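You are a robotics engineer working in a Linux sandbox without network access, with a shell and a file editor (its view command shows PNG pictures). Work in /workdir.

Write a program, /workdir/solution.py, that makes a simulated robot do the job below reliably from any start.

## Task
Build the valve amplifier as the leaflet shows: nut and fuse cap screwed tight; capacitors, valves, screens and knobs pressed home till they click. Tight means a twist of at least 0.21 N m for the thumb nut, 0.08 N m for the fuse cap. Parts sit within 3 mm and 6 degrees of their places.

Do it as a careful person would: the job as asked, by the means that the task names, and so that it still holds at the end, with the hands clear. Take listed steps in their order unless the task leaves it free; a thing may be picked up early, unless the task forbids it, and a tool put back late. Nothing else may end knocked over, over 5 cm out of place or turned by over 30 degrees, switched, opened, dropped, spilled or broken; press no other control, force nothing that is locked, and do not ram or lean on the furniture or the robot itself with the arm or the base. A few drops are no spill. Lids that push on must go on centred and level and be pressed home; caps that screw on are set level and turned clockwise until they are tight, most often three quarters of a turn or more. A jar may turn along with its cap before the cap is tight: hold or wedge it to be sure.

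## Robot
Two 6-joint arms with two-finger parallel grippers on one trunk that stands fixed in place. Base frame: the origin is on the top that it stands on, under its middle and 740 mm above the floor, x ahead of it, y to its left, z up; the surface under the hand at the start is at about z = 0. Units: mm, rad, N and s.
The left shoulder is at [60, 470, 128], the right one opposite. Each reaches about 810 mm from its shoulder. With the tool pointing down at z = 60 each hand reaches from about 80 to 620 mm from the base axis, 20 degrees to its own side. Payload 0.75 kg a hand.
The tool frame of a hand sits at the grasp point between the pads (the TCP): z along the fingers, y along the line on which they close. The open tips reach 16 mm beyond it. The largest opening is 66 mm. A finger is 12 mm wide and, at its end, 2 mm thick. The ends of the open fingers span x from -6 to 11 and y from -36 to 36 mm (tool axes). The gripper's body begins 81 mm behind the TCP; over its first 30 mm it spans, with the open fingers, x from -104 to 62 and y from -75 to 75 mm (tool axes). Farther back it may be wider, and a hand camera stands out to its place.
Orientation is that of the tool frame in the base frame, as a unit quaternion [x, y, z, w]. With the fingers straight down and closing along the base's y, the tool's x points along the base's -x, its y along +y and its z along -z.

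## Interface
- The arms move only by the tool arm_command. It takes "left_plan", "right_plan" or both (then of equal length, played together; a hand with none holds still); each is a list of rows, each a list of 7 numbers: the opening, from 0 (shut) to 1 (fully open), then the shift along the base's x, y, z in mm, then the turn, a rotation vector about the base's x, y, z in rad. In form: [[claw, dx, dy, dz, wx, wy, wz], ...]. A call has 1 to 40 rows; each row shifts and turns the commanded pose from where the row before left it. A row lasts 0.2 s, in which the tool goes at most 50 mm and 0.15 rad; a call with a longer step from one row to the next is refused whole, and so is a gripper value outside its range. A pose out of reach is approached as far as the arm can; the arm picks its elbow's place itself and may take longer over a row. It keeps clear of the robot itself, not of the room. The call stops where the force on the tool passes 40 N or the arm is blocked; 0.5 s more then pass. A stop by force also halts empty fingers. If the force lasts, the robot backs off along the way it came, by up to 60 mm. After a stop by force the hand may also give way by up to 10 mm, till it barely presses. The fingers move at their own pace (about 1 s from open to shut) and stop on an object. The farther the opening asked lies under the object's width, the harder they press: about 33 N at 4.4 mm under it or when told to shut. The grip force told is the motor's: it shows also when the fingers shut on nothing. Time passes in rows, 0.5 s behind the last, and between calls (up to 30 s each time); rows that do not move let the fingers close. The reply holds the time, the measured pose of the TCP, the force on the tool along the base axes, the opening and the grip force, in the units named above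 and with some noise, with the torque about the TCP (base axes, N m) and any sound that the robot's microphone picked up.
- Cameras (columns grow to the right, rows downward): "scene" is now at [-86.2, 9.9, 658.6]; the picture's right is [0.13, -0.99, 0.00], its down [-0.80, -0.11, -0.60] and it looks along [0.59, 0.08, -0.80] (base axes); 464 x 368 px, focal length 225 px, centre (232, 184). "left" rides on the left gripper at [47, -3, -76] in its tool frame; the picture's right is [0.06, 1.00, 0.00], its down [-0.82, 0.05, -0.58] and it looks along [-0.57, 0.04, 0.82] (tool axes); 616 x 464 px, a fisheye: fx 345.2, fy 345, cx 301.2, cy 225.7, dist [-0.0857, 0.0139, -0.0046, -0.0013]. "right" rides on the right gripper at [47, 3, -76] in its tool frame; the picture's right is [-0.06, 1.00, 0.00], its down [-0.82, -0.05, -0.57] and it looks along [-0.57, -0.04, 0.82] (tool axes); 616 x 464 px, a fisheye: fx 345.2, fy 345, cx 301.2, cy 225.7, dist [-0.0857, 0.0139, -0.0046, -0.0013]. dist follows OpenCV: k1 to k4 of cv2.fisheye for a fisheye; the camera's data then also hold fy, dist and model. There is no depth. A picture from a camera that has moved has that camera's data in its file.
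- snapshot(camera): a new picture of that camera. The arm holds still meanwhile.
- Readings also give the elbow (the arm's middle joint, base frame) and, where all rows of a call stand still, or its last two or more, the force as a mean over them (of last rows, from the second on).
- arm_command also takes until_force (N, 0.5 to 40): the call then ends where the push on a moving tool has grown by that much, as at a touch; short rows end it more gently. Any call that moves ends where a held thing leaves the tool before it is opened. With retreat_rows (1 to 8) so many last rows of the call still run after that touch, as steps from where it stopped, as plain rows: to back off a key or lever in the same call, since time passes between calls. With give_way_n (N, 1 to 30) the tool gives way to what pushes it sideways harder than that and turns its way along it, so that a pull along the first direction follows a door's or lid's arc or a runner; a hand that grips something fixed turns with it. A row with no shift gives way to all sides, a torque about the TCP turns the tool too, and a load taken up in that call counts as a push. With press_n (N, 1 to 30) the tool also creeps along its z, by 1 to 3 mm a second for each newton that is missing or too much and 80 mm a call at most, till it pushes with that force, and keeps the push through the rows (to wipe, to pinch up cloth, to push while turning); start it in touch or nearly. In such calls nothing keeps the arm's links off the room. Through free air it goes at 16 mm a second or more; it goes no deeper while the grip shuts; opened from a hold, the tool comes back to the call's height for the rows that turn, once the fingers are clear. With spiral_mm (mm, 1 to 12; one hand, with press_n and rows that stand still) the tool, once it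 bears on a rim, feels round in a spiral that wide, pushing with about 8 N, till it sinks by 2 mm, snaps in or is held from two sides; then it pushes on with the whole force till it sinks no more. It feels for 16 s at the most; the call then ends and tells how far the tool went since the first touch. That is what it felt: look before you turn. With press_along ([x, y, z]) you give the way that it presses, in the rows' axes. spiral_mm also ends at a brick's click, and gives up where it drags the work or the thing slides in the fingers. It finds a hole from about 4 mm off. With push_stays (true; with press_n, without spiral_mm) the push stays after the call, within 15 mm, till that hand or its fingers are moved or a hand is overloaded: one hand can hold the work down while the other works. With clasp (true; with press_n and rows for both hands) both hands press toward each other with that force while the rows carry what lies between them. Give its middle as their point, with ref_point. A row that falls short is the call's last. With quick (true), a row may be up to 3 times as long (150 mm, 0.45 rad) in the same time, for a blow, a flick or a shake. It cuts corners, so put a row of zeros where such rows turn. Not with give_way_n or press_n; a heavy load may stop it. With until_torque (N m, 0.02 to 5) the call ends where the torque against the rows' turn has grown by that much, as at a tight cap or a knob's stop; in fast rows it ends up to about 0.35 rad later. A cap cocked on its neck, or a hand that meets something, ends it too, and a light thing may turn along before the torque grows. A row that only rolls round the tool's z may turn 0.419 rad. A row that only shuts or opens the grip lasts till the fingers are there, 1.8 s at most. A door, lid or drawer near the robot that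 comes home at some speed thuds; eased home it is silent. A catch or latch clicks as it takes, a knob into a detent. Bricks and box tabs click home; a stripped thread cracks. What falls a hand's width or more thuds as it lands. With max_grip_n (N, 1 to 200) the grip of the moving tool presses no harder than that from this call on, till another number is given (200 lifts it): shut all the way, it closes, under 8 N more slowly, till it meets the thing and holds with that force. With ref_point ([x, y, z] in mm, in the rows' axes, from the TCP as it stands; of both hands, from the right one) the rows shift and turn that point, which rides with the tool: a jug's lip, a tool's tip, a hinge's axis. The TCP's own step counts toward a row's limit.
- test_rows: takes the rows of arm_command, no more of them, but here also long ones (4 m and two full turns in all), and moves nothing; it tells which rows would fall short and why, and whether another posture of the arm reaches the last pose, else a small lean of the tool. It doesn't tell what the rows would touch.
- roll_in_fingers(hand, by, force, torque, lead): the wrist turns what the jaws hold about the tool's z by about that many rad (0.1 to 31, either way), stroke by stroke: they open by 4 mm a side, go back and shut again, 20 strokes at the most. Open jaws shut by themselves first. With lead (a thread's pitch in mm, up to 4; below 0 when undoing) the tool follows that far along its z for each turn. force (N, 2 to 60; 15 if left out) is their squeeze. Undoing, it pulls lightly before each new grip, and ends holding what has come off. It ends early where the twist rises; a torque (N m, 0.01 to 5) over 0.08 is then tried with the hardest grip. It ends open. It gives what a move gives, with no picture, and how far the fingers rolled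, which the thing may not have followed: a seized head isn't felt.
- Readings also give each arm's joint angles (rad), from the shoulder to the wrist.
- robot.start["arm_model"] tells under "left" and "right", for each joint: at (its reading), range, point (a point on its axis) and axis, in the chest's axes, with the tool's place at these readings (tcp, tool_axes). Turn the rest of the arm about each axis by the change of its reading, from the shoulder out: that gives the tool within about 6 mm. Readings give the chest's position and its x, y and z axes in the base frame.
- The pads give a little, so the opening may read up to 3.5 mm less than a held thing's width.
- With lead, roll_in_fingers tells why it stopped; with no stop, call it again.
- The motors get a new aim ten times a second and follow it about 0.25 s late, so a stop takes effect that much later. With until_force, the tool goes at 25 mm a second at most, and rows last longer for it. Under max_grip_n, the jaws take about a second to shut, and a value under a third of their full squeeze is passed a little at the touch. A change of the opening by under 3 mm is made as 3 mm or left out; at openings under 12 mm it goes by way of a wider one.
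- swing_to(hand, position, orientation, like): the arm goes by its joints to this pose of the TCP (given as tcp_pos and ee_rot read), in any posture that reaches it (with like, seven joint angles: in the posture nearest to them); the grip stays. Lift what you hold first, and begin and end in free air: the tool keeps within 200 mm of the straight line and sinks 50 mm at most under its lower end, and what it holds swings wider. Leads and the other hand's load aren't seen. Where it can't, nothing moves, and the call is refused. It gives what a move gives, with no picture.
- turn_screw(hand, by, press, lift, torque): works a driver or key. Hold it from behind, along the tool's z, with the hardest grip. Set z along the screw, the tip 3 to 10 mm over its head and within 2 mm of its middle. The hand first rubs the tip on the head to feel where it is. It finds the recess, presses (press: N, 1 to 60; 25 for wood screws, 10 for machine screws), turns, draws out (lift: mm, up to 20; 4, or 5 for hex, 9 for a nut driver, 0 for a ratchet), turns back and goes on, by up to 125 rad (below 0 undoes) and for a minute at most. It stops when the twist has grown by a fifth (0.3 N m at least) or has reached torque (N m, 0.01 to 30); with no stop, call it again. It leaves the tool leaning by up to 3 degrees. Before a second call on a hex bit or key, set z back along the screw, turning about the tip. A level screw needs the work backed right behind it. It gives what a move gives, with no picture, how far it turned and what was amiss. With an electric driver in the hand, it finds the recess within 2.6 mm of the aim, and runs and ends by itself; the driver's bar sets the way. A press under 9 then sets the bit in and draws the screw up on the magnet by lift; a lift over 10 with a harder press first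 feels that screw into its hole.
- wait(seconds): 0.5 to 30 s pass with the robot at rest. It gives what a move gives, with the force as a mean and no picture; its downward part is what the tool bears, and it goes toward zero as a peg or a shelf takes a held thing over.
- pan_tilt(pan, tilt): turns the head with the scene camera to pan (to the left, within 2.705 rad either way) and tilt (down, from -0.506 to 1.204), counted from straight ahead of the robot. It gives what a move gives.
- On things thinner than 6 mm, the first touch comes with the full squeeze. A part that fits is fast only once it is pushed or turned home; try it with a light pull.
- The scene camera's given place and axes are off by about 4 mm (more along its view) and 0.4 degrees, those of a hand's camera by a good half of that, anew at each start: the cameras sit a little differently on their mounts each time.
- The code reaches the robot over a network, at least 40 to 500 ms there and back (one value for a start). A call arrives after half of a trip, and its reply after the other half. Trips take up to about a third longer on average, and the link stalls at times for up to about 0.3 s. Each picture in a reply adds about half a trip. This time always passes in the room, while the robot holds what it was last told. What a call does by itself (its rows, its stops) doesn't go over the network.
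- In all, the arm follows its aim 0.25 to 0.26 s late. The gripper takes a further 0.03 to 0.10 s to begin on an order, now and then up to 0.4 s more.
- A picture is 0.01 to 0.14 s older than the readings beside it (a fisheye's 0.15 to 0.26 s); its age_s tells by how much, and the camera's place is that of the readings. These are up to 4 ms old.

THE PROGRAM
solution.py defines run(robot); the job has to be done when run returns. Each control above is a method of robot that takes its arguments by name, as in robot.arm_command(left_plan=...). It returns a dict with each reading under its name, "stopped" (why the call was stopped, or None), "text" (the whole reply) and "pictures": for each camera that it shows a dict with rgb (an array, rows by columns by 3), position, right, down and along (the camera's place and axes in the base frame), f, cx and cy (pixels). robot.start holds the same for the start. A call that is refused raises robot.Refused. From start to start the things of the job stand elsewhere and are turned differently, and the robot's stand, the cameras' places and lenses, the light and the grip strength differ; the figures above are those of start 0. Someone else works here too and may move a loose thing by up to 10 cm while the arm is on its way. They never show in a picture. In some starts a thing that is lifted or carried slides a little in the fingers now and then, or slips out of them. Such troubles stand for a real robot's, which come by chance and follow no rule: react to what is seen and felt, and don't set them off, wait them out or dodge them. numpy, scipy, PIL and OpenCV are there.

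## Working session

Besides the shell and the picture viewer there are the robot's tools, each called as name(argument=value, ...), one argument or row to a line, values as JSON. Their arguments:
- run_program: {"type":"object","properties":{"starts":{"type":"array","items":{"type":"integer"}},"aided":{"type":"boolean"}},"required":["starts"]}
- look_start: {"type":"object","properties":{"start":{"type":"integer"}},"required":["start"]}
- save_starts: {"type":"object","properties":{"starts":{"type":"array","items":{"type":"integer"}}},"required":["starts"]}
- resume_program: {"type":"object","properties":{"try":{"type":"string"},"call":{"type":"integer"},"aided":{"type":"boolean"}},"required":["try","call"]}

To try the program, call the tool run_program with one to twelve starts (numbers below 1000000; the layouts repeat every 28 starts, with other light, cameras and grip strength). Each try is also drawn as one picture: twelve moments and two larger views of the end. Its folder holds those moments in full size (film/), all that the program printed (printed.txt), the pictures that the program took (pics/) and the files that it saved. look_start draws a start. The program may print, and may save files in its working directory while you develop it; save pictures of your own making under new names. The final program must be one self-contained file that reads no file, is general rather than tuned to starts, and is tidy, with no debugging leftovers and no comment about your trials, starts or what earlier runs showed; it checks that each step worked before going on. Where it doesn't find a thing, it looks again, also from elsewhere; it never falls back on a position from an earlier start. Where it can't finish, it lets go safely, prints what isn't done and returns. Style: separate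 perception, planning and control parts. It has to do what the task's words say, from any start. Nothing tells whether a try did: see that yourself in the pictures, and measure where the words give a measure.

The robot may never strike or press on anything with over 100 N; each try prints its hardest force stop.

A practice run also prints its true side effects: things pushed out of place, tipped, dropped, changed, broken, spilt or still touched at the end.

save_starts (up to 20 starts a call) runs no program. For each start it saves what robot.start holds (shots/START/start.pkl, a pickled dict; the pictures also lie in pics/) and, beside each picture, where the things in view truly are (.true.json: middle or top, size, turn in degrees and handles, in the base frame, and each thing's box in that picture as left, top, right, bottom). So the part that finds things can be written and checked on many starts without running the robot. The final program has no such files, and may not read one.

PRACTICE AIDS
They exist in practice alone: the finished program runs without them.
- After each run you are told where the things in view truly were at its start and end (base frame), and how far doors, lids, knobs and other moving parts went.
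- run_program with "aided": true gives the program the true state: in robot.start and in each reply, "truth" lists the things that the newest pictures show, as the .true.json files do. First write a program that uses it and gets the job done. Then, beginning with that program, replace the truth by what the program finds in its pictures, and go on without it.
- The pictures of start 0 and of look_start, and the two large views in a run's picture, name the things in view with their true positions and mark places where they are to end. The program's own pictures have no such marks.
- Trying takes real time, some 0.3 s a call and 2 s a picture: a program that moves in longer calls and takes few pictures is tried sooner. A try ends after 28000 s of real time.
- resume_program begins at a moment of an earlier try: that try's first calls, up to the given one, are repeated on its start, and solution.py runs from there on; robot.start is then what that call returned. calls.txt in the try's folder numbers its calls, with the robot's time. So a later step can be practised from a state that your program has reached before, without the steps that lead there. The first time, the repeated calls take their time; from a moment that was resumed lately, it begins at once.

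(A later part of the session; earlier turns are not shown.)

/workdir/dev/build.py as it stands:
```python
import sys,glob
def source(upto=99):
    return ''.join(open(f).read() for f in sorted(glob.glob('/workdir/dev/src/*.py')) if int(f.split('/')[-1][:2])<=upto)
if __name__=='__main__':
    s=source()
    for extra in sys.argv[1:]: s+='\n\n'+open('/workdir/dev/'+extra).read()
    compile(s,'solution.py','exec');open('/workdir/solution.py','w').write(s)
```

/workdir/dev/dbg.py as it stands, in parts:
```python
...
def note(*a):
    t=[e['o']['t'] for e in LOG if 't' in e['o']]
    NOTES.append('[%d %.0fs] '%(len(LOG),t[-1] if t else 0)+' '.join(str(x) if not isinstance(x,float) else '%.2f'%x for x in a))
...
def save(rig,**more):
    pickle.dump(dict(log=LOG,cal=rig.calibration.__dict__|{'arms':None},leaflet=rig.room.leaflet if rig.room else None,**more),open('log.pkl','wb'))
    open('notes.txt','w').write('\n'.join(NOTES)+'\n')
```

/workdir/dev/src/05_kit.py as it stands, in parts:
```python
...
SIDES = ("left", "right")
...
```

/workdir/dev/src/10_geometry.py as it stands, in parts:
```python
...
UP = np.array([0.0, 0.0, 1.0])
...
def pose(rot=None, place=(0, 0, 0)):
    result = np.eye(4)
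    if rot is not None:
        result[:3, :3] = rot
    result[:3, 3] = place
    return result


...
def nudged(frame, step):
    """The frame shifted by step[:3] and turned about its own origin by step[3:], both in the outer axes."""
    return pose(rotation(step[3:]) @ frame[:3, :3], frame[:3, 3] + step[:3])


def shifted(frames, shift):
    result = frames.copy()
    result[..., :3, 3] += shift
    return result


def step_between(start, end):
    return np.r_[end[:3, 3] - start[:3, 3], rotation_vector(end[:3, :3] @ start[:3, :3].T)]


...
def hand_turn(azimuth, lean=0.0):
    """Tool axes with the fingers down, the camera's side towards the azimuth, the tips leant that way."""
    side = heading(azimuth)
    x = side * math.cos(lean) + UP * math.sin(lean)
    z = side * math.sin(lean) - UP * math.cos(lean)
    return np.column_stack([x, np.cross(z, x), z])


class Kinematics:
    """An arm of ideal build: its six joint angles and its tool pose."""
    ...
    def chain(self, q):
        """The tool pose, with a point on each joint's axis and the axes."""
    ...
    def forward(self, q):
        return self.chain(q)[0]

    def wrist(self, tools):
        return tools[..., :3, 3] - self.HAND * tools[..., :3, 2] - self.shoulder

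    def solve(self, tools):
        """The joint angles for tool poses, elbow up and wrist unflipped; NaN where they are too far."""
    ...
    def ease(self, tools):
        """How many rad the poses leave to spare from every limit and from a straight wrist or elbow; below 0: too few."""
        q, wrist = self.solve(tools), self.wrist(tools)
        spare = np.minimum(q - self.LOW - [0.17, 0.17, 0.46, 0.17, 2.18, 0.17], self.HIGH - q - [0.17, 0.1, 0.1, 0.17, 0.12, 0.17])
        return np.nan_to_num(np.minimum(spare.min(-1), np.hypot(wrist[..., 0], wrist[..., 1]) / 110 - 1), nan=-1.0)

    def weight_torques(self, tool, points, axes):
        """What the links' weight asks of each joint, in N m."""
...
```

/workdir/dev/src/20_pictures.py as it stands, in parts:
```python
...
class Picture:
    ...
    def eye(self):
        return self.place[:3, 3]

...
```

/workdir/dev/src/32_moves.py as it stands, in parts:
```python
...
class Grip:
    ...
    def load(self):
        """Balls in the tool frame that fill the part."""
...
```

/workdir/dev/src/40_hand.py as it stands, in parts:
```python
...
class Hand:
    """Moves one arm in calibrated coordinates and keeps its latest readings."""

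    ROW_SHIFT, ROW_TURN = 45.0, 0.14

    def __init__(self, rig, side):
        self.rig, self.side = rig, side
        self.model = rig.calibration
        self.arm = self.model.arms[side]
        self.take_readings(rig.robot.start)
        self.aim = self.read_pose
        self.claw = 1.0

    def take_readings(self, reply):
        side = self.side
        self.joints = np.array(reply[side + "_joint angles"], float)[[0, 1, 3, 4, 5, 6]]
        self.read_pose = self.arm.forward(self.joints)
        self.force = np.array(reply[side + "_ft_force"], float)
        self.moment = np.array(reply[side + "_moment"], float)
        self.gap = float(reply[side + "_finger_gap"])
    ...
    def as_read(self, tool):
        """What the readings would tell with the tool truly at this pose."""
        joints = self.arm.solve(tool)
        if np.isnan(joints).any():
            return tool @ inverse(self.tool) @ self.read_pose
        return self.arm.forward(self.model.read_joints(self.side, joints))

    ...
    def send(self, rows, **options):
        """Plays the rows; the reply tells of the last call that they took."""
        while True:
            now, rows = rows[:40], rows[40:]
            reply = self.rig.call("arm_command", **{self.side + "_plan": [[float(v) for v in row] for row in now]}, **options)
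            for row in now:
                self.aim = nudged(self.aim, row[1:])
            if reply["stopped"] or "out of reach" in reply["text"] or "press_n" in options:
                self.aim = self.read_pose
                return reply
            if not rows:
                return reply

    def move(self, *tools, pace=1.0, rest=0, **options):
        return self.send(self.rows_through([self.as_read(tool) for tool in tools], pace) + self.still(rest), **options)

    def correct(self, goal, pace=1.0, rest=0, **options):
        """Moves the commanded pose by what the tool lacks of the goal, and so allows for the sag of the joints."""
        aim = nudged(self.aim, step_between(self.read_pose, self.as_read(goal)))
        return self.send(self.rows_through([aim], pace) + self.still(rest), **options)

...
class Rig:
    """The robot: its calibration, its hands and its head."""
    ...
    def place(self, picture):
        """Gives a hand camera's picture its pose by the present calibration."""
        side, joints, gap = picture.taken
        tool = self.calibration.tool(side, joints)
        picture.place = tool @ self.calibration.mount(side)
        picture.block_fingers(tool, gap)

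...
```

```bash
cd /workdir/dev; cat > t30.py <<'E'
from lib import *
import PIL.Image, PIL.ImageDraw
run=sys.argv[1];D=load(run);L=D['log'];side='left';arm=Kinematics(side)
J=lambda e:np.array(e['o'][side+'_joint angles'])[[0,1,3,4,5,6]]
st=pickle.load(open('/workdir/shots/%d/start.pkl'%int(run.split('start')[1]),'rb'))
aim=arm.forward(np.array(st[side+'_joint angles'])[[0,1,3,4,5,6]])
for i,e in enumerate(L):
    for r in e['args'].get(side+'_plan',[]): aim=nudged(aim,np.array(r[1:]))
    if int(sys.argv[2])<=i<int(sys.argv[3]):
        print(i+1,'%.1f'%e['o']['t'],e['tag'].ljust(9),'lag deg',np.degrees(arm.solve(aim)-J(e)).round(2),'mm',(aim[:3,3]-e['o'][side+'_tcp_pos']).round(1),'F',np.round(e['o'][side+'_ft_force']))
E
python3 t30.py 012_start23 2 101
```

```text
3 6.7 arrive    lag deg [ 0.02  0.8  -0.81 -0.29 -0.3   0.19] mm [ 4.2 -3.3 -1.2] F [-4.  5. -3.]
4 7.9 wait      lag deg [ 0.02  0.69 -0.64 -0.29 -0.3   0.08] mm [ 3.3 -2.4 -1.4] F [-4.  4. -2.]
5 9.1 wait      lag deg [ 0.02  0.69 -0.53 -0.29 -0.3   0.08] mm [ 3.2 -2.2 -1.5] F [-4.  4. -1.]
6 10.3 wait      lag deg [ 0.02  0.69 -0.53 -0.29 -0.18  0.08] mm [ 3.1 -2.1 -1.6] F [-3.  4. -1.]
7 12.0 wait      lag deg [ 0.02  0.69 -0.53 -0.29 -0.18  0.08] mm [ 2.9 -2.  -1.7] F [-2.  4. -1.]
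8 14.7 wait      lag deg [ 0.02  0.57 -0.41 -0.29 -0.18  0.08] mm [ 2.5 -1.8 -2. ] F [-2.  3. -1.]
9 19.4 wait      lag deg [ 0.02  0.57 -0.3  -0.29 -0.18  0.08] mm [ 2.3 -1.5 -2.1] F [-2.  3. -0.]
10 20.4 step0 3   lag deg [-0.24  0.7  -0.65 -0.29 -0.07 -0.24] mm [ 3.9 -0.9 -1.9] F [-6.  4. -4.]
11 21.3 step0 3   lag deg [-0.21  0.71 -0.56 -0.29  0.05 -0.15] mm [ 3.6 -0.5 -1.8] F [-6.  6. -4.]
12 22.2 step0 3   lag deg [-0.23  0.62 -0.52 -0.29  0.06 -0.23] mm [ 3.4 -0.1 -1.4] F [-6.  6. -5.]
13 23.2 step0 3   lag deg [-0.13  0.58 -0.39 -0.29  0.01 -0.13] mm [ 3.1 -0.2 -1.6] F [-4.  5. -3.]
14 24.1 step0 3   lag deg [-0.26  0.72 -0.66 -0.29  0.03 -0.15] mm [ 3.5 -0.6 -1.3] F [-5.  6. -5.]
15 25.3 wait      lag deg [-0.15  0.72 -0.54 -0.29  0.03 -0.15] mm [ 3.4 -0.5 -1.5] F [-6.  5. -4.]
16 27.0 wait      lag deg [-0.15  0.61 -0.54 -0.17  0.03 -0.15] mm [ 3.2 -0.4 -1.7] F [-6.  4. -3.]
17 30.6 wait      lag deg [-0.15  0.61 -0.43 -0.17  0.03 -0.15] mm [ 3.1  0.  -2.2] F [-4.  4. -3.]
18 31.6 step0 -3  lag deg [ 0.15  0.18  0.13 -0.17 -0.1   0.15] mm [ 0.1  0.  -2.1] F [0. 0. 1.]
19 32.5 step0 -3  lag deg [ 0.17 -0.24  0.45 -0.17 -0.23  0.17] mm [-1.   0.6 -0.6] F [ 4. -4.  4.]
20 33.4 step0 -3  lag deg [ 0.2  -0.66  0.53 -0.17 -0.35  0.2 ] mm [-1.5  0.9  1.7] F [ 6. -7.  3.]
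21 34.3 step0 -3  lag deg [ 0.16 -0.79  0.55 -0.17 -0.36  0.16] mm [-1.9  1.1  2.3] F [ 6. -6.  3.]
22 35.2 step0 -3  lag deg [ 0.08 -0.8   0.68 -0.17 -0.3   0.19] mm [-2.   1.9  2.1] F [ 7. -6.  2.]
23 36.1 step0 -3  lag deg [ 0.23 -0.81  0.62 -0.17 -0.29  0.34] mm [-2.3  1.4  2.6] F [ 6. -6.  3.]
24 37.0 step0 -3  lag deg [ 0.27 -0.93  0.74 -0.17 -0.4   0.27] mm [-2.2  1.6  2. ] F [ 7. -5.  3.]
25 37.9 step0 -3  lag deg [ 0.19 -0.93  0.73 -0.17 -0.27  0.19] mm [-2.5  1.8  2.4] F [ 7. -8.  3.]
26 38.9 step0 -3  lag deg [ 0.29 -0.82  0.71 -0.17 -0.37  0.29] mm [-2.8  1.3  1.7] F [ 6. -6.  3.]
27 40.0 wait      lag deg [ 0.18 -0.82  0.6  -0.17 -0.32  0.18] mm [-2.2  1.3  1.9] F [ 6. -6.  3.]
28 41.8 wait      lag deg [ 0.18 -0.82  0.6  -0.17 -0.32  0.18] mm [-2.   1.2  1.9] F [ 7. -6.  3.]
29 45.5 wait      lag deg [ 0.18 -0.7   0.54 -0.17 -0.32  0.18] mm [-1.8  1.1  1.9] F [ 5. -4.  2.]
30 46.4 step0 3   lag deg [-0.04 -0.3   0.04 -0.17 -0.22 -0.04] mm [0.9 0.8 1.7] F [ 0.  1. -3.]
31 47.3 step0 3   lag deg [-0.14  0.1  -0.18 -0.17 -0.11 -0.14] mm [2.1 0.6 0.4] F [-3.  3. -4.]
32 48.3 step0 3   lag deg [-0.17  0.39 -0.18 -0.17 -0.01 -0.06] mm [ 2.3  0.3 -1.8] F [-5.  5. -3.]
33 49.2 step0 3   lag deg [ 0.02  0.57 -0.24 -0.17 -0.18  0.02] mm [ 2.3 -1.  -2.8] F [-5.  4. -4.]
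34 50.5 wait      lag deg [ 0.02  0.51 -0.24 -0.17 -0.18  0.02] mm [ 2.2 -0.8 -2.7] F [-5.  4. -3.]
35 52.2 wait      lag deg [ 0.02  0.51 -0.13 -0.17 -0.18  0.02] mm [ 2.  -0.8 -2.9] F [-5.  4. -2.]
36 55.8 wait      lag deg [ 0.02  0.51 -0.01 -0.17 -0.18  0.02] mm [ 1.6 -0.5 -3. ] F [-4.  3. -3.]
37 56.7 step1 3   lag deg [-0.13  0.1   0.51 -0.17 -0.29 -0.13] mm [ 0.7  1.3 -3.1] F [-0.  0.  0.]
38 57.7 step1 3   lag deg [-0.16 -0.3   0.74 -0.17 -0.4  -0.16] mm [-0.1  2.5 -1.6] F [ 4. -5.  3.]
39 58.6 step1 3   lag deg [-0.15 -0.71  0.84 -0.17 -0.5  -0.15] mm [-0.2  2.9  0.9] F [ 6. -7.  3.]
40 59.5 step1 3   lag deg [-0.19 -0.7   0.82 -0.17 -0.49 -0.19] mm [0.1 3.4 0.7] F [ 6. -6.  3.]
41 60.4 step1 3   lag deg [-0.12 -0.7   0.63 -0.17 -0.41 -0.01] mm [-0.2  2.2  1.3] F [ 6. -6.  4.]
42 61.6 wait      lag deg [-0.12 -0.64  0.51 -0.17 -0.41 -0.01] mm [-0.1  2.   1.3] F [ 6. -6.  3.]
43 63.3 wait      lag deg [-0.12 -0.64  0.51 -0.17 -0.41 -0.01] mm [0.  1.9 1.3] F [ 5. -6.  2.]
44 67.0 wait      lag deg [-0.01 -0.53  0.4  -0.17 -0.3  -0.01] mm [0.  1.5 1.3] F [ 4. -4.  2.]
45 67.9 step1 -3  lag deg [ 0.33 -0.13 -0.09 -0.17 -0.2   0.33] mm [ 0.  -1.5  1.1] F [-1.  2. -4.]
46 68.9 step1 -3  lag deg [ 0.26  0.27 -0.3  -0.17 -0.1   0.26] mm [ 0.9 -1.9 -0.2] F [-4.  4. -4.]
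47 69.8 step1 -3  lag deg [ 0.24  0.39 -0.07 -0.17 -0.11  0.18] mm [ 0.4 -1.3 -2.4] F [-5.  5. -5.]
48 70.8 step1 -3  lag deg [ 0.16  0.51 -0.18 -0.17 -0.06  0.16] mm [ 0.6 -1.7 -2.5] F [-5.  5. -4.]
49 71.7 step1 -3  lag deg [ 0.19  0.51 -0.24 -0.17 -0.07  0.19] mm [ 0.7 -1.5 -2. ] F [-6.  5. -5.]
50 72.6 step1 -3  lag deg [ 0.22  0.53 -0.37 -0.17  0.05  0.22] mm [ 0.9 -1.7 -1.6] F [-4.  6. -4.]
51 73.5 step1 -3  lag deg [ 0.25  0.6  -0.38 -0.17 -0.07  0.25] mm [ 0.9 -2.3 -2.4] F [-4.  6. -4.]
52 74.5 step1 -3  lag deg [ 0.33  0.62 -0.41 -0.17 -0.    0.33] mm [ 0.8 -2.7 -2.5] F [-5.  6. -3.]
53 75.4 step1 -3  lag deg [ 0.35  0.64 -0.5  -0.17  0.01  0.24] mm [ 0.6 -2.8 -1.9] F [-4.  5. -4.]
54 76.6 wait      lag deg [ 0.35  0.47 -0.39 -0.17  0.01  0.24] mm [ 0.4 -2.4 -1.5] F [-5.  5. -4.]
55 78.3 wait      lag deg [ 0.35  0.47 -0.27 -0.17 -0.1   0.24] mm [ 0.4 -2.4 -1.8] F [-5.  5. -2.]
56 82.0 wait      lag deg [ 0.35  0.47 -0.16 -0.17 -0.1   0.24] mm [ 0.2 -2.1 -2.1] F [-3.  3. -2.]
57 82.9 step1 3   lag deg [ 0.05  0.04  0.39 -0.17 -0.23 -0.07] mm [ 0.2  0.9 -2.1] F [ 1. -1.  1.]
58 83.9 step1 3   lag deg [-0.09 -0.38  0.59 -0.17 -0.35 -0.09] mm [-0.4  2.  -0.2] F [ 4. -5.  3.]
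59 84.8 step1 3   lag deg [-0.   -0.79  0.55 -0.17 -0.36 -0.  ] mm [-0.6  2.   2.4] F [ 7. -8.  3.]
60 85.8 step1 3   lag deg [-0.09 -0.69  0.56 -0.17 -0.35  0.02] mm [-0.3  2.1  2.1] F [ 6. -8.  2.]
61 87.0 wait      lag deg [-0.09 -0.69  0.51 -0.17 -0.35  0.02] mm [-0.3  1.9  2.1] F [ 7. -6.  2.]
62 88.7 wait      lag deg [-0.09 -0.69  0.51 -0.17 -0.35  0.02] mm [-0.2  1.8  2.1] F [ 6. -6.  3.]
63 92.5 wait      lag deg [-0.09 -0.63  0.39 -0.17 -0.35  0.02] mm [0.1 1.5 2. ] F [ 5. -5.  1.]
64 93.4 step2 3   lag deg [ 0.02 -0.63 -0.18 -0.17  0.22  0.02] mm [0.  1.  4.9] F [ 2. -2. -2.]
65 94.3 step2 3   lag deg [ 0.02 -0.63 -0.3  -0.17  0.05  0.08] mm [0.2 0.5 5.1] F [ 0.  0. -5.]
66 95.3 step2 3   lag deg [ 0.02 -0.62 -0.14 -0.17 -0.07  0.08] mm [0.2 0.5 4.6] F [-1.  0. -4.]
67 96.2 step2 3   lag deg [ 0.02 -0.49 -0.33 -0.17  0.05  0.08] mm [0.3 0.3 5.2] F [-0. -0. -5.]
68 97.1 step2 3   lag deg [ 0.02 -0.47 -0.35 -0.17  0.12  0.08] mm [0.  0.6 4.9] F [-2.  1. -4.]
69 98.3 wait      lag deg [ 0.02 -0.47 -0.24 -0.17  0.12  0.08] mm [-0.1  0.6  4.5] F [-1.  0. -4.]
70 100.1 wait      lag deg [ 0.02 -0.47 -0.24 -0.17  0.12  0.08] mm [-0.2  0.7  4.2] F [-1.  1. -4.]
71 103.8 wait      lag deg [ 0.02 -0.36 -0.07 -0.17  0.12  0.08] mm [-0.3  0.7  3. ] F [-1.  1. -2.]
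72 104.7 step2 -3  lag deg [ 0.02 -0.38  0.53 -0.17 -0.46  0.08] mm [-0.3  0.7 -0.1] F [-0.  0. -0.]
73 105.8 step2 -3  lag deg [ 0.02 -0.39  0.84 -0.17 -0.52  0.08] mm [-0.7  1.6 -1.6] F [ 5. -5.  3.]
74 106.6 step2 -3  lag deg [ 0.02 -0.4   0.62 -0.17 -0.35  0.08] mm [-0.7  1.6 -0.3] F [ 5. -4.  4.]
75 107.5 step2 -3  lag deg [ 0.02 -0.41  0.91 -0.17 -0.58  0.08] mm [-1.1  1.7 -2.3] F [ 4. -5.  4.]
76 108.5 step2 -3  lag deg [ 0.02 -0.4   0.56 -0.17 -0.47  0.08] mm [-0.5  1.  -0.7] F [ 6. -5.  2.]
77 109.4 step2 -3  lag deg [ 0.02 -0.39  0.32 -0.17 -0.35  0.08] mm [-0.4  0.8  0.5] F [ 6. -5.  3.]
78 110.3 step2 -3  lag deg [ 0.02 -0.27  0.48 -0.17 -0.29  0.08] mm [-0.6  1.  -0.4] F [ 5. -5.  3.]
79 111.2 step2 -3  lag deg [ 0.02 -0.24  0.22 -0.17 -0.29  0.08] mm [0.  0.6 0.3] F [ 5. -5.  4.]
80 112.1 step2 -3  lag deg [ 0.02 -0.22  0.3  -0.17 -0.22  0.08] mm [-0.2  0.6  0. ] F [ 6. -5.  3.]
81 113.3 wait      lag deg [ 0.02 -0.22  0.3  -0.17 -0.22  0.08] mm [-0.1  0.5  0.1] F [ 4. -5.  2.]
82 115.0 wait      lag deg [ 0.02 -0.22  0.19 -0.17 -0.22  0.08] mm [0.  0.4 0.2] F [ 5. -4.  2.]
83 118.8 wait      lag deg [ 0.02 -0.16  0.07 -0.17 -0.22  0.08] mm [0.1 0.2 0.3] F [ 3. -4.  1.]
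84 119.8 step2 3   lag deg [ 0.02 -0.19 -0.47 -0.17  0.11  0.08] mm [ 0.8 -0.2  3.4] F [-1. -0. -3.]
85 120.7 step2 3   lag deg [ 0.02 -0.21 -0.5  -0.17  0.11  0.08] mm [ 1.2 -0.7  3.8] F [-2.  1. -3.]
86 121.6 step2 3   lag deg [ 0.02 -0.22 -0.54 -0.17  0.16  0.08] mm [ 1.  -0.3  3.9] F [-1.  1. -4.]
87 122.5 step2 3   lag deg [ 0.02 -0.23 -0.64 -0.17  0.22  0.08] mm [ 1.  -0.6  4.5] F [-1.  1. -5.]
88 123.7 wait      lag deg [ 0.02 -0.23 -0.64 -0.17  0.1   0.08] mm [ 0.9 -0.5  4.2] F [-0.  0. -4.]
89 125.4 wait      lag deg [ 0.02 -0.12 -0.53 -0.17  0.1   0.08] mm [ 1.  -0.4  3.7] F [-0.  1. -3.]
90 129.1 wait      lag deg [ 0.08 -0.12 -0.41 -0.17  0.1   0.08] mm [ 0.8 -0.3  2.7] F [-1. -1. -2.]
91 130.2 down      lag deg [ 0.08  0.05  0.51 -0.17 -0.35  0.08] mm [-0.3  0.4 -3.2] F [ 3. -2.  2.]
92 131.4 wait      lag deg [ 0.08  0.05  0.39 -0.17 -0.35  0.08] mm [-0.3  0.3 -2.9] F [ 3. -2.  3.]
93 133.1 wait      lag deg [ 0.08  0.05  0.39 -0.17 -0.35  0.08] mm [ 0.   0.3 -2.7] F [ 2. -2.  2.]
94 134.2 down      lag deg [ 0.08  0.46  0.39 -0.17 -0.36  0.08] mm [ 0.1  0.2 -5.6] F [ 1. -1.  3.]
95 135.4 wait      lag deg [ 0.08  0.46  0.33 -0.17 -0.3   0.08] mm [ 0.4  0.1 -4.9] F [ 1. -0.  2.]
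96 137.1 wait      lag deg [ 0.02  0.46  0.22 -0.17 -0.3   0.08] mm [ 0.5  0.1 -4.5] F [ 1. -0.  4.]
97 138.2 down      lag deg [ 0.08  0.71  0.05 -0.17 -0.15  0.08] mm [ 0.5 -0.1 -5.4] F [-0. -1.  4.]
98 139.4 wait      lag deg [ 0.08  0.71  0.05 -0.17 -0.09  0.08] mm [ 0.5 -0.2 -5. ] F [ 1. -1.  3.]
99 141.2 wait      lag deg [ 0.08  0.71 -0.07 -0.17 -0.09  0.08] mm [ 0.6 -0.3 -4.4] F [1. 0. 3.]
100 142.5 wait      lag deg [-0.09 -0.39 -0.95 -0.17  0.52 -0.09] mm [1.1 0.8 7.2] F [ 0.  1. -3.]
101 144.2 arrive    lag deg [-0.56 -0.03 -0.39  0.69  0.23 -0.11] mm [2.2 0.3 2.5] F [-5. 10. -4.]
```

```bash
cd /workdir/dev; cat t24_0.txt t24_1.txt; cat > t31.py <<'E'
from lib import *
def fine(arm,o,side):
    q=np.array(o[side+'_joint angles'])[[0,1,3,4,5,6]]
    T,p,a=arm.chain(q);Jp=np.cross(a,T[:3,3]-p).T
    return q+Jp.T@np.linalg.solve(Jp@Jp.T+np.eye(3)*(0.1/0.0006)**2,o[side+'_tcp_pos']-T[:3,3])
def series(run,side):
    D=load(run);L=D['log'];arm=Kinematics(side)
    st=pickle.load(open('/workdir/shots/%d/start.pkl'%int(run.split('start')[1]),'rb'))
    q=fine(arm,st,side);aim=arm.forward(q);out=[]
    for i,e in enumerate(L):
        if 't' not in e['o']: continue
        pl=e['args'].get(side+'_plan',[]);cs=[]
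        for r in pl: aim=nudged(aim,np.array(r[1:]));cs.append(arm.solve(aim))
        qn=fine(arm,e['o'],side)
        bad=e['o']['stopped'] or 'out of reach' in e['text'] or 'press_n' in e['args'] or e['kind']=='roll_in_fingers'
        if bad and (pl or e['args'].get('hand')==side): aim=arm.forward(np.array(e['o'][side+'_joint angles'])[[0,1,3,4,5,6]])
        elif pl:
            rest=0
            for r in pl[::-1]:
                if np.abs(r[1:]).max()>0: break
                rest+=1
            out.append((i+1,q,np.array(cs),qn,rest,arm.weight_torques(*arm.chain(qn))))
        q=qn
    return out
if __name__=='__main__':
  for run in ['011_start0','011_start23','009_start1','009_start15','009_start22','009_start9']:
    for side in SIDES:
        S=series(run,side);txt=''
        for j in range(6):
            A=[];b=[]
            for i,q,cs,qn,rest,tau in S:
                if rest<1 or np.isnan(cs).any(): continue
                c=np.r_[q[j],cs[:,j]];k=len(c)-1
                while k>0 and abs(c[k]-c[-1])<0.04: k-=1
                if abs(c[k]-c[-1])<0.04: continue
                A.append([np.sign(c[-1]-c[k]),tau[j],1]);b.append(np.degrees(c[-1]-qn[j]))
            A=np.array(A);b=np.array(b);x=np.linalg.solve(A.T@A+np.diag([.01,.1,1]),A.T@b)
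            txt+=' | f%.2f g%.2f b%.2f r%.2f'%(*x,np.std(b-A@x))
        print(run[4:],side[0],len(b),txt)
E
python3 t31.py
```

```text
start0 13s rmer 0:l0 | disc 0:l0 | nut 17:r0 l0 | fuse 0:r0 | cap 17:l0 r0 | C1 20:r36 l0 | C2 21:l43 l-10 | V2 26:l-61 l0 | V3 18:r-61 l0 | V4 17:l-55 l0 | nV2 37:l128 l43 l0 | nV3 18:l43 l0 | nV4 19:r-55 l0 | V1 18:r-48 l0 | V5 25:l-61 r0 | V6 42:l-90 l-61 r0 | GAIN 8:r-20 | TONE 0:l0 | EVEL 1:r0
start25 13s rmer 0:l0 | disc 0:l0 | nut 16:r10 l0 | fuse 0:l0 | cap 0:l0 | C1 18:l-61 l0 | C2 27:l43 l0 | V2 34:l-90 l-55 l0 | V3 17:l43 l0 | V4 17:l43 l0 | nV2 18:l-61 l0 | nV3 19:l43 l0 | nV4 36:l128 l43 l0 | V1 17:r-61 l0 | V5 32:l105 l50 l0 | V6 18:l43 l0 | GAIN 0:l0 | TONE 0:l0 | EVEL 1:l0
start15 14s rmer 4:l10 | disc 0:l0 | nut 17:r0 l0 | fuse 1:r0 | cap 17:l0 r0 | C1 31:r50 l0 | C2 41:r50 r-20 | V2 21:l43 l0 | V3 22:r-61 l0 | V4 27:l50 l0 | nV2 33:l128 l43 l0 | nV3 49:r-128! r-48 l0 | nV4 24:r36 l-10 | V1 20:l-61 l0 | V5 22:l36 r0 | V6 35:l-90 l-61 r0 | GAIN 5:l-10 | TONE 0:l0 | EVEL 0:r0
start9 11s rmer 0:l0 | disc 0:l0 | nut 19:r20 l0 | fuse 17:r28 | cap 0:l0 | C1 23:r-61 l-10 | C2 30:r-61 l-10 | V2 17:r43 r0 | V3 33:l-90 l-55 l0 | V4 17:l43 l0 | nV2 19:r-61 r0 | nV3 24:r50 r-10 | nV4 18:l43 l0 | V1 17:r50 r0 | V5 17:l-48 l0 | V6 35:l-90 l-61 l0 | GAIN 0:r0 | TONE 0:l0 | EVEL 0:r0
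start23 10s rmer 4:l10 | disc 0:l0 | nut 5:r0 | fuse 9:r-20 | cap 0:l0 | C1 19:r-61 r0 | C2 19:r43 l0 | V2 17:r-61 r0 | V3 18:l50 l0 | V4 19:l-61 l0 | nV2 17:r-55 r0 | nV3 18:r-61 r0 | nV4 18:l50 l0 | V1 17:r43 r0 | V5 33:l105 l50 l0 | V6 16:l-55 l0 | GAIN 0:r0 | TONE 0:l0 | EVEL 12:r-28
start2 12s rmer 0:l0 | disc 0:l0 | nut 17:r0 l0 | fuse 0:r0 | cap 17:l0 r0 | C1 20:r-48 l0 | C2 19:r-61 r0 | V2 35:l128 l43 l0 | V3 17:r-55 r0 | V4 18:l-61 l0 | nV2 19:l-61 l0 | nV3 18:r43 r0 | nV4 18:r50 r0 | V1 19:r-48 l0 | V5 23:l36 r0 | V6 24:l36 r0 | GAIN 0:r0 | TONE 0:l0 | EVEL 1:r0
start7 14s rmer 0:l0 | disc 4:l10 | nut 19:r10 l0 | fuse 0:r0 | cap 0:l0 | C1 17:r-55 r0 | C2 17:r43 r0 | V2 19:l-61 l0 | V3 17:l43 l0 | V4 36:r128 r43 l0 | nV2 34:l105 l43 l0 | nV3 35:r105 r-48 l0 | nV4 35:r-90 r-48 l0 | V1 25:r-55 l0 | V5 17:l-48 l0 | V6 18:l50 l0 | GAIN 17:r0 l0 | TONE 0:l0 | EVEL 0:l0
start12 12s rmer 0:l0 | disc 0:l0 | nut 17:r10 l0 | fuse 0:l0 | cap 0:l0 | C1 19:l43 l0 | C2 17:r-55 l0 | V2 32:r90 l-55 l0 | V3 33:l-90 r-55 l0 | V4 27:l-61! l0 | nV2 17:l-61 l0 | nV3 18:r-61 l0 | nV4 24:r-61 l0 | V1 19:r-61 l0 | V5 17:l50 l0 | V6 22:l-61 l0 | GAIN 2:l0 | TONE 1:l0 | EVEL 1:l0
start1 11s rmer 0:l0 | disc 0:l0 | nut 18:r-20 l0 | fuse 7:l-20 | cap 0:l0 | C1 21:r50 l0 | C2 19:r-48 l0 | V2 17:l-55 l0 | V3 20:l50 l0 | V4 19:r-55 l0 | nV2 20:r43 r0 | nV3 22:l-61 l0 | nV4 22:r50 l0 | V1 19:r-61 r0 | V5 17:l43 l0 | V6 18:l50 l0 | GAIN 0:r0 | TONE 0:l0 | EVEL 3:r-10
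start22 14s rmer 0:l0 | disc 0:l0 | nut 18:r0 l0 | fuse 0:r0 | cap 17:l0 r0 | C1 40:l-61 l0 | C2 17:r43 r0 | V2 17:l43 l0 | V3 34:r-90 r-55 r0 | V4 37:l105 l43 l0 | nV2 39:r50! l0 | nV3 19:r43 r0 | nV4 29:r-61! r0 | V1 34:r-90 r-61 l0 | V5 19:l-48 r0 | V6 24:l50 r-10 | GAIN 0:l0 | TONE 0:l0 | EVEL 1:r0
start18 8s rmer 0:l0 | disc 0:l0 | nut 0:r0 | fuse 0:r0 | cap 7:l0 | C1 18:r43 r0 | C2 18:r-61 r0 | V2 28:r-61 r-10 | V3 25:l43 l0 | V4 17:l43 l0 | nV2 23:r-61 l-10 | nV3 21:r43 r-10 | nV4 18:l-61 l0 | V1 21:r50 l-10 | V5 19:l36 l0 | V6 25:l50 l0 | GAIN 11:r-20 | TONE 0:l0 | EVEL 12:r10
start27 13s rmer 0:l0 | disc 0:l0 | nut 0:l0 | fuse 0:l0 | cap 0:l0 | C1 18:r43 l0 | C2 18:r-61 l0 | V2 31:l50 l0 | V3 19:l50 l0 | V4 36:r-128 r-55 l0 | nV2 33:r-90 r-55 l0 | nV3 42:r-128 r43 l0 | nV4 33:l105 l43 l0 | V1 21:r-61 l0 | V5 18:l-61 l0 | V6 17:l50 l0 | GAIN 16:r0 l0 | TONE 0:l0 | EVEL 16:r0 l0
start19 12s rmer 0:l0 | disc 0:l0 | nut 16:r0 l0 | fuse 0:l0 | cap 15:l20 l0 | C1 27:l-61 l0 | C2 19:l-55 l0 | V2 18:l-61 l0 | V3 20:r43 l0 | V4 17:l43 l0 | nV2 19:l-61 l0 | nV3 17:l43 l0 | nV4 34:r105 l-55 l0 | V1 24:r-61 l0 | V5 34:l90 l50 l0 | V6 17:l43 l0 | GAIN 3:l-10 | TONE 0:l0 | EVEL 7:r-20
start0 l 19  | f0.14 g0.00 b-0.05 r0.81 | f0.74 g-0.21 b0.97 r0.42 | f0.77 g-0.19 b0.07 r1.18 | f0.13 g-1.77 b0.07 r0.99 | f0.35 g0.64 b-0.86 r0.56 | f-0.02 g-0.00 b-0.02 r1.26
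start0 r 12  | f0.19 g0.00 b-0.12 r0.47 | f0.76 g-0.08 b0.59 r0.70 | f0.39 g0.02 b-0.27 r0.63 | f0.81 g1.62 b0.30 r0.66 | f-0.09 g-1.20 b-0.10 r0.68 | f0.04 g-0.00 b-0.38 r0.83
start23 l 16  | f0.29 g0.00 b-0.10 r0.79 | f1.83 g-0.23 b1.02 r1.74 | f1.84 g0.82 b-2.86 r2.21 | f0.45 g-0.20 b-0.44 r0.78 | f0.80 g-0.19 b-0.39 r1.92 | f0.30 g-0.00 b-0.03 r1.28
start23 r 13  | f0.39 g0.00 b0.15 r0.54 | f0.85 g-0.23 b1.22 r0.58 | f0.77 g-0.30 b0.77 r1.30 | f1.08 g-1.82 b0.71 r2.83 | f0.86 g2.36 b-0.69 r1.02 | f0.30 g-0.00 b-1.65 r2.93
start1 l 13  | f0.00 g0.00 b0.35 r0.36 | f0.56 g-0.26 b0.70 r0.94 | f0.02 g0.02 b0.53 r1.64 | f-0.07 g-1.34 b-0.28 r0.63 | f0.66 g1.85 b-0.64 r1.13 | f-0.01 g-0.00 b0.17 r0.56
start1 r 9  | f-0.24 g0.00 b0.10 r0.16 | f0.91 g-0.13 b0.12 r0.44 | f0.83 g0.12 b0.01 r0.82 | f0.15 g-3.00 b-0.26 r0.54 | f0.35 g-0.36 b-1.02 r0.97 | f0.05 g-0.00 b0.26 r1.02
start15 l 10  | f-0.02 g0.00 b0.26 r0.47 | f0.30 g-0.11 b0.23 r0.61 | f0.27 g0.08 b0.36 r0.86 | f0.25 g-1.69 b-0.13 r0.72 | f0.41 g2.55 b-0.73 r0.66 | f-0.37 g-0.00 b-0.19 r0.94
start15 r 11  | f-0.05 g0.00 b-0.14 r0.30 | f0.36 g-0.30 b0.78 r0.98 | f0.28 g0.13 b0.74 r2.26 | f0.41 g-0.75 b0.23 r1.02 | f-0.62 g-1.82 b-0.55 r1.26 | f0.03 g0.00 b-0.45 r1.40
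start22 l 12  | f0.04 g0.00 b0.36 r0.18 | f0.70 g-0.31 b0.50 r0.47 | f0.27 g0.51 b0.02 r1.02 | f0.61 g-1.09 b-0.25 r0.68 | f-0.47 g-1.27 b-1.90 r0.73 | f0.23 g-0.00 b0.82 r0.76
start22 r 11  | f-0.14 g0.00 b0.25 r0.38 | f0.58 g-0.15 b0.42 r0.56 | f0.18 g0.27 b-0.02 r0.83 | f-0.22 g-1.94 b-0.03 r0.92 | f0.49 g-0.13 b-1.32 r0.91 | f-0.00 g-0.00 b-0.10 r0.90
start9 l 12  | f0.19 g0.00 b0.35 r0.27 | f0.70 g-0.28 b0.33 r0.38 | f0.16 g0.49 b-0.10 r0.62 | f0.33 g-1.32 b-0.71 r0.60 | f-0.01 g-2.91 b-1.64 r0.52 | f0.65 g0.00 b0.49 r0.94
start9 r 9  | f0.07 g0.00 b0.34 r0.32 | f0.52 g-0.24 b0.28 r0.77 | f-0.03 g0.42 b0.11 r1.32 | f0.97 g0.17 b-1.35 r0.85 | f-0.64 g-1.46 b-1.23 r0.90 | f-0.53 g0.00 b0.53 r1.33
```

```bash
cd /workdir/dev; cat > t32.py <<'E'
from t31 import *
for run,side in (('009_start1','left'),('011_start23','left')):
    arm=Kinematics(side)
    for i,q,cs,qn,rest,tau in series(run,side)[:34]:
        d=step_between(arm.forward(qn),arm.forward(cs[-1]))
        print(i,len(cs),rest,'last',np.degrees(cs[-1]-(cs[-rest-2] if len(cs)>rest+1 else q)).round(1),'lag',np.degrees(cs[-1]-qn).round(2),d[:3].round(1),np.degrees(d[3:]).round(1))
E
python3 t32.py
```

```text
1 9 0 last [-10.7  -0.6   0.9   0.1  -0.3 -10.7] lag [ 1.16 -0.44  1.17 -0.83 -1.16  1.08] [-0.3 -1.6 -4.4] [ 0.8 -0.4  0. ]
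4 11 3 last [ 5.8  2.   0.8  5.7 -2.9  3.2] lag [ 0.09  0.82 -0.08  0.09 -0.   -0.68] [ 0.5 -1.5 -3.8] [ 0.2  0.2 -0.6]
6 6 3 last [ 7.5  0.6 -4.2 -9.7 -0.8 12.6] lag [ 0.    0.24 -0.34  0.07 -0.04 -0.44] [ 0.6 -1.7  0.7] [-0.2 -0.1 -0.4]
8 9 3 last [ 1.6  5.4 -5.7 -5.5  3.5  3.9] lag [-0.18  0.88 -1.49  0.09  0.7   0.22] [ 1.9 -3.   0.5] [-0.   0.1  0.6]
10 10 3 last [-0.7 -0.1 -0.8  4.4 -4.2  2.2] lag [-0.25 -0.65 -0.28  1.36 -0.76 -0.53] [-0.6 -2.3 10.7] [-2.1  0.4 -0.1]
12 11 3 last [-5.1  2.4 -3.1  3.3  6.6  0.4] lag [ 0.49  0.25 -0.24  0.82 -0.06 -0.35] [-3.1 -5.2  0.5] [-0.9  0.3 -0.8]
14 26 3 last [ 0.4  0.2 -0.3 -1.7 -0.2 -8. ] lag [ 0.24 -3.05  5.54 -0.56 -4.55 -0.09] [ 0.8 -1.2 -0.5] [-0.9 -1.9 -0.2]
16 20 3 last [-2.  -3.   4.5 -0.5 -0.5  5.7] lag [ 0.54 -0.73  1.05 -0.42 -0.81  1.01] [-2.5 -0.6 -1.6] [ 0.9 -0.7  0.2]
18 16 3 last [ 3.2  0.1  0.7  0.1  0.2 -5. ] lag [ 0.84 -0.07  1.11 -0.42 -1.44  0.2 ] [-1.8 -0.5 -5.9] [ 0.  -0.6 -0.9]
20 16 3 last [-3.4  1.5 -2.5  0.6 -0.2  4.5] lag [ 0.69  0.19  0.14 -0.52 -0.79  0.48] [ 1.8 -2.9 -3.1] [ 0.7 -0.4 -0.3]
22 8 3 last [-1.1  0.1 -2.6  1.2 -3.5 -5.6] lag [ 0.36 -0.39  0.41 -0.8  -1.25  0.14] [ 2.4 -0.1  0.5] [ 0.9 -1.1  0.1]
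24 13 3 last [ 6.5 -4.5  5.6  0.4 -2.5  1.9] lag [ 0.87 -0.3   0.58 -1.07 -1.22  0.72] [-0.2 -1.2 -2. ] [ 0.  -1.2  0. ]
26 12 3 last [-3.8  1.4 -0.  -3.5  4.2 -6.7] lag [ 0.47  0.32  0.11 -0.66 -1.49  0.54] [ 4.6 -0.  -4.2] [ 0.6 -1.3 -0.7]
28 10 3 last [ 2.3  2.3 -3.7  1.7 -4.5  2.1] lag [ 0.8  -0.54  0.92 -0.88 -2.14  1.14] [ 1.5 -4.3 -0.6] [-0.2 -2.   0.1]
30 12 0 last [-2.6 -3.3  2.3  0.1  0.9  4.9] lag [ 0.3  -0.23  1.14 -0.72 -0.64  0.82] [-1.6  1.3 -5. ] [0.7 0.3 0.6]
1 8 0 last [-10.7  -1.9   0.7   0.1   1.1 -10.7] lag [ 0.1  -0.44  1.74 -0.95 -1.21 -0.22] [-1.7  2.9 -7.4] [ 0.9  0.1 -0.2]
4 9 3 last [ 3.9  0.   2.6  7.9 -2.   1.7] lag [ 0.06  0.96  0.19 -0.18 -0.39 -1.38] [ 2.5 -0.7 -5.1] [ 0.1 -0.2 -0.7]
6 18 3 last [ 3.9  0.9 -0.7 -4.6 -0.2 -1.8] lag [ 1.05  0.07  0.38 -1.3  -0.99  1.37] [-0.7 -3.8 -0.7] [-0.8 -1.4 -0.4]
8 11 3 last [ -5.    5.6  -7.6  -0.3   3.1 -11.4] lag [ 0.29 -1.17  1.69 -0.09 -2.64  0.54] [ 2.4 -3.   0.5] [-1.  -1.8 -0.9]
10 7 3 last [ 0.2 -2.5  3.   4.2 -5.5 -0.9] lag [ 0.3  -2.84  3.34 -0.19 -4.1   0.24] [-0.3 -2.2  7.7] [-2.1 -2.9 -0.6]
12 10 3 last [ 4.  -4.2  5.9 -2.  -6.5  1.8] lag [-0.09 -1.73  2.35 -1.51 -3.36  1.64] [0.5 2.  4.7] [-2.7 -1.3 -0.1]
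14 6 3 last [-5.  -3.1  7.   5.5 -3.8 -2.4] lag [ 0.03 -2.05  2.27 -0.81 -2.94  0.91] [-1.2  3.2  4.7] [-2.2 -1.6  0.2]
16 13 3 last [-1.7 -0.6  0.1 -3.4  5.1  2. ] lag [ 0.28 -1.08  1.78 -0.81 -1.75  1.36] [-0.2  2.  -3.1] [-0.2 -1.7 -0.6]
18 11 3 last [-2.6  3.  -3.7  0.4 -1.4  5.4] lag [ 0.47  0.26  0.59 -1.34 -1.85  2.15] [ 6.  -1.7 -2.4] [ 0.6 -2.2  0. ]
20 12 3 last [-1.5 -3.4  3.9  5.3  2.9  3.9] lag [ 0.58 -0.06  0.83 -0.62 -0.89  0.18] [-0.8  0.2 -4.5] [ 0.7 -0.1 -0.4]
22 6 3 last [ 4.6  1.5  1.9  8.2 -4.   6.9] lag [ 0.8   1.12 -0.13 -0.38 -0.54 -0.23] [ 1.2 -2.2 -4.8] [ 0.5  0.3 -0.8]
24 9 3 last [ 2.6  3.  -3.3 -0.4 -5.9 -2.6] lag [ 0.13  0.26 -0.86 -1.15 -0.24  0.08] [ 4.8 -0.2  1.3] [ 0.5 -1.3 -0.3]
26 8 0 last [-4.4 -4.   0.9 -4.2  4.3  1.4] lag [-0.14 -0.95  1.36 -1.2  -0.11  0.09] [-5.7  4.6 -3.3] [1.2 0.3 0.4]
50 13 3 last [ 1.   5.2 -2.7  0.7 -2.3  5.5] lag [-0.23  0.04  0.23  0.77 -0.77 -0.16] [ 1.7 -1.  -1.4] [-0.9 -0.3  0.2]
52 3 1 last [ 0.4  0.8  2.7  0.5 -3.7 -0.3] lag [-0.3   0.83 -0.79  0.78  0.64 -0.66] [ 0.5 -0.  -3.2] [-0.7  0.7 -0.3]
53 2 1 last [-0.4  1.6 -1.8  0.8  2.1 -1. ] lag [-0.41  1.12 -1.73  0.52  1.09 -0.63] [ 3.1  1.2 -1.4] [-0.5  0.5 -0.3]
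54 2 1 last [-0.5  1.4 -2.7  0.3  1.5 -0.6] lag [-0.4   0.84 -1.6   0.28  0.73 -0.63] [4.2 1.7 0.4] [-0.4 -0.  -0.3]
55 2 1 last [-0.4  0.5 -1.4  0.   0.3 -0.6] lag [-0.36  0.49 -0.94  0.56  0.23 -0.46] [3.2 0.7 0.4] [-0.6 -0.1 -0. ]
56 2 1 last [-0.4  0.2 -0.2  0.8 -0.3 -0.3] lag [-0.39  0.19 -0.49  0.82  0.11 -0.29] [2.  0.3 1.1] [-0.9 -0.   0.2]
57 2 1 last [-0.4 -0.1 -0.   1.1  0.  -0.1] lag [-0.31 -0.1  -0.84  0.57  0.33 -0.12] [3.1 0.1 5.4] [-0.7 -0.5  0.3]
58 2 1 last [-0.2 -0.4 -1.3  0.3  0.5  0. ] lag [-0.25 -0.41 -1.35  0.44  0.41 -0.24] [ 5.4 -0.6 10.7] [-0.8 -1.2  0. ]
59 2 1 last [-0.2 -0.7 -1.8  0.3  0.6 -0.4] lag [-0.18 -0.64 -1.75  0.55  0.61 -0.35] [ 6.5 -1.9 14.9] [-1.  -1.6 -0.2]
60 4 1 last [ 0.   0.5  0.8  0.1 -1.3 -0.3] lag [-0.09  0.76 -1.15  0.71  0.57 -0.36] [ 1.9 -2.2 -0.9] [-0.7  0.3 -0.2]
61 3 1 last [0.  0.8 0.1 0.1 0.1 0. ] lag [-0.    0.93 -1.34  0.62  0.98 -0.3 ] [ 0.9 -2.5 -1.6] [-0.5  0.7 -0.3]
62 2 2 last [-0.   0.9 -1.3  0.6  1.  -0.3] lag [-0.01  0.82 -1.16  0.56  0.77 -0.42] [ 1.  -2.1 -1.6] [-0.5  0.5 -0.4]
63 2 2 last [-0.   0.8 -1.2  0.6  0.8 -0.4] lag [-0.01  0.82 -1.16  0.56  0.77 -0.42] [ 1.  -2.1 -1.6] [-0.5  0.5 -0.4]
64 3 0 last [-0.  -0.6 -1.4 -0.1  2.   0.4] lag [-0.1  -1.57 -1.56  0.63  0.72 -0.32] [ 6.3 -2.9 22.5] [-1.2 -2.2 -0.2]
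65 32 0 last [-0.   5.8 -2.5 -0.  -1.7 -0.1] lag [ 0.09 -1.33  2.42 -1.13 -3.    0.27] [ 3.8 -3.4  0.4] [-1.8 -1.4 -0.2]
66 5 3 last [ 0.  -0.9  3.5 -0.5 -3.5  0.6] lag [ 0.13 -3.16  2.09 -1.2  -2.89  0.42] [ 3.6 -3.7 19.1] [-3.8 -1.7 -0.2]
68 2 1 last [ 0.2 -5.3  5.  -1.5 -5.3  0.9] lag [ 0.17 -3.64  3.14 -1.46 -3.33  0.71] [ 3.9 -1.5 18.5] [-3.7 -2.  -0.1]
69 2 1 last [ 0.2 -4.2  4.3 -1.7 -3.8  1. ] lag [ 0.22 -3.98  3.37 -1.13 -3.29  0.97] [ 2.1 -0.8 20.3] [-3.9 -1.7  0.1]
70 2 1 last [ 0.3 -4.4  3.6 -0.8 -3.2  1.2] lag [ 0.23 -4.09  3.48 -1.   -3.23  0.94] [ 1.6 -0.2 20.5] [-3.8 -1.5  0.1]
71 2 1 last [ 0.3 -4.2  3.7 -0.8 -3.2  0.9] lag [ 0.28 -3.9   3.29 -0.82 -3.16  0.69] [ 0.5 -0.6 19.5] [-3.7 -1.3 -0.2]
72 2 1 last [ 0.3 -3.7  3.2 -0.6 -3.2  0.4] lag [ 0.31 -3.69  3.14 -0.87 -3.18  0.44] [ 0.4 -1.3 18.4] [-3.6 -1.3 -0.5]
```

```bash
cd /workdir/dev; python3 - <<'E'
s=open('src/40_hand.py').read()
s=s.replace("""    ROW_SHIFT, ROW_TURN = 45.0, 0.14
""","""    ROW_SHIFT, ROW_TURN = 45.0, 0.14
    PLAY = np.radians([0.18, 0.55, 0.45, 0.18, 0.22, 0.18])
""")
s=s.replace("""        self.claw = 1.0

    def take_readings(self, reply):
        side = self.side
        self.joints = np.array(reply[side + "_joint angles"], float)[[0, 1, 3, 4, 5, 6]]
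""","""        self.claw = 1.0
        self.strain = np.zeros(6)

    def take_readings(self, reply):
        side = self.side
        rough = np.array(reply[side + "_joint angles"], float)[[0, 1, 3, 4, 5, 6]]
        self.joints = self.arm.refine(rough, np.array(reply[side + "_tcp_pos"], float))
""")
s=s.replace("""            for row in now:
                self.aim = nudged(self.aim, row[1:])
            if reply["stopped"] or "out of reach" in reply["text"] or "press_n" in options:
                self.aim = self.read_pose
""","""            aims = [self.aim]
            for row in now:
                aims.append(nudged(aims[-1], row[1:]))
            for change in np.nan_to_num(np.diff(self.arm.solve(np.array(aims)), axis=0)):
                self.strain = np.clip(self.strain + change, -self.PLAY, self.PLAY)
            self.aim = aims[-1]
            if reply["stopped"] or "out of reach" in reply["text"] or "press_n" in options:
                self.aim, self.strain = self.read_pose, np.zeros(6)
""")
s=s.replace("""        aim = nudged(self.aim, step_between(self.read_pose, self.as_read(goal)))
""","""        wanted = self.as_read(goal)
        change = np.nan_to_num(self.arm.solve(wanted) - self.joints)
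        play = (np.sign(change) * self.PLAY - self.strain) * (np.abs(change) > [0.0007, 0.0007, 0.001, 0.002, 0.002, 0.004]) * self.USE
        step = step_between(self.read_pose, wanted) + step_between(self.read_pose, self.arm.forward(self.joints + play))
        aim = nudged(self.aim, step)
""")
open('src/40_hand.py','w').write(s)
s=open('src/10_geometry.py').read()
s=s.replace("""    def wrist(self, tools):""","""    def refine(self, q, place):
        \"\"\"Sharpens coarse joint readings by the finer reading of the tool's place.\"\"\"
        tool, points, axes = self.chain(q)
        slopes = np.cross(axes, tool[:3, 3] - points)
        return q + slopes @ np.linalg.solve(slopes.T @ slopes + 150 ** 2 * np.eye(3), place - tool[:3, 3])

    def wrist(self, tools):""")
open('src/10_geometry.py','w').write(s)
E
cat > e4.py <<'E'
def run(robot):
    rig=Rig(robot);h=rig.hands['left'];rnd=np.random.default_rng(1);res=[]
    try:
        for h2 in rig.hands.values(): h2.USE=1;h2.move(h2.parking)
        for n in range(12):
            while 1:
                T=pose(hand_turn(math.pi+rnd.uniform(-1.5,1.5),rnd.choice([0,0,0,-0.8,0.6])),[rnd.uniform(150,400),rnd.uniform(0,480),200])
                if h.arm.ease(T)>0 and h.arm.ease(shifted(T,UP*60))>0: break
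            for use in (0,1):
                h.USE=use;h.move(shifted(T,UP*120+[0,20,0]),shifted(T,UP*70+[15,0,0]),rest=3);row=[]
                for dz,rest in ((30,2),(25,2),(20,2),(4,2),(0,2),(0,2)):
                    G=shifted(T,UP*dz);h.correct(G,0.3,rest);m=step_between(h.tool,G);row.append([np.hypot(*m[:2]),m[2],np.degrees(np.linalg.norm(m[3:]))])
                res.append(row)
        res=np.array(res)
        for use in (0,1):
            for k,nm in enumerate(('lat','z','deg')): note(use,nm,'rms',np.sqrt((res[use::2,:,k]**2).mean(0)),'max',np.abs(res[use::2,:,k]).max(0))
        h.move(h.parking)
    except Exception: print(traceback.format_exc())
    save(rig)
E
python3 build.py dbg.py e4.py
```

```text
(no output)
```

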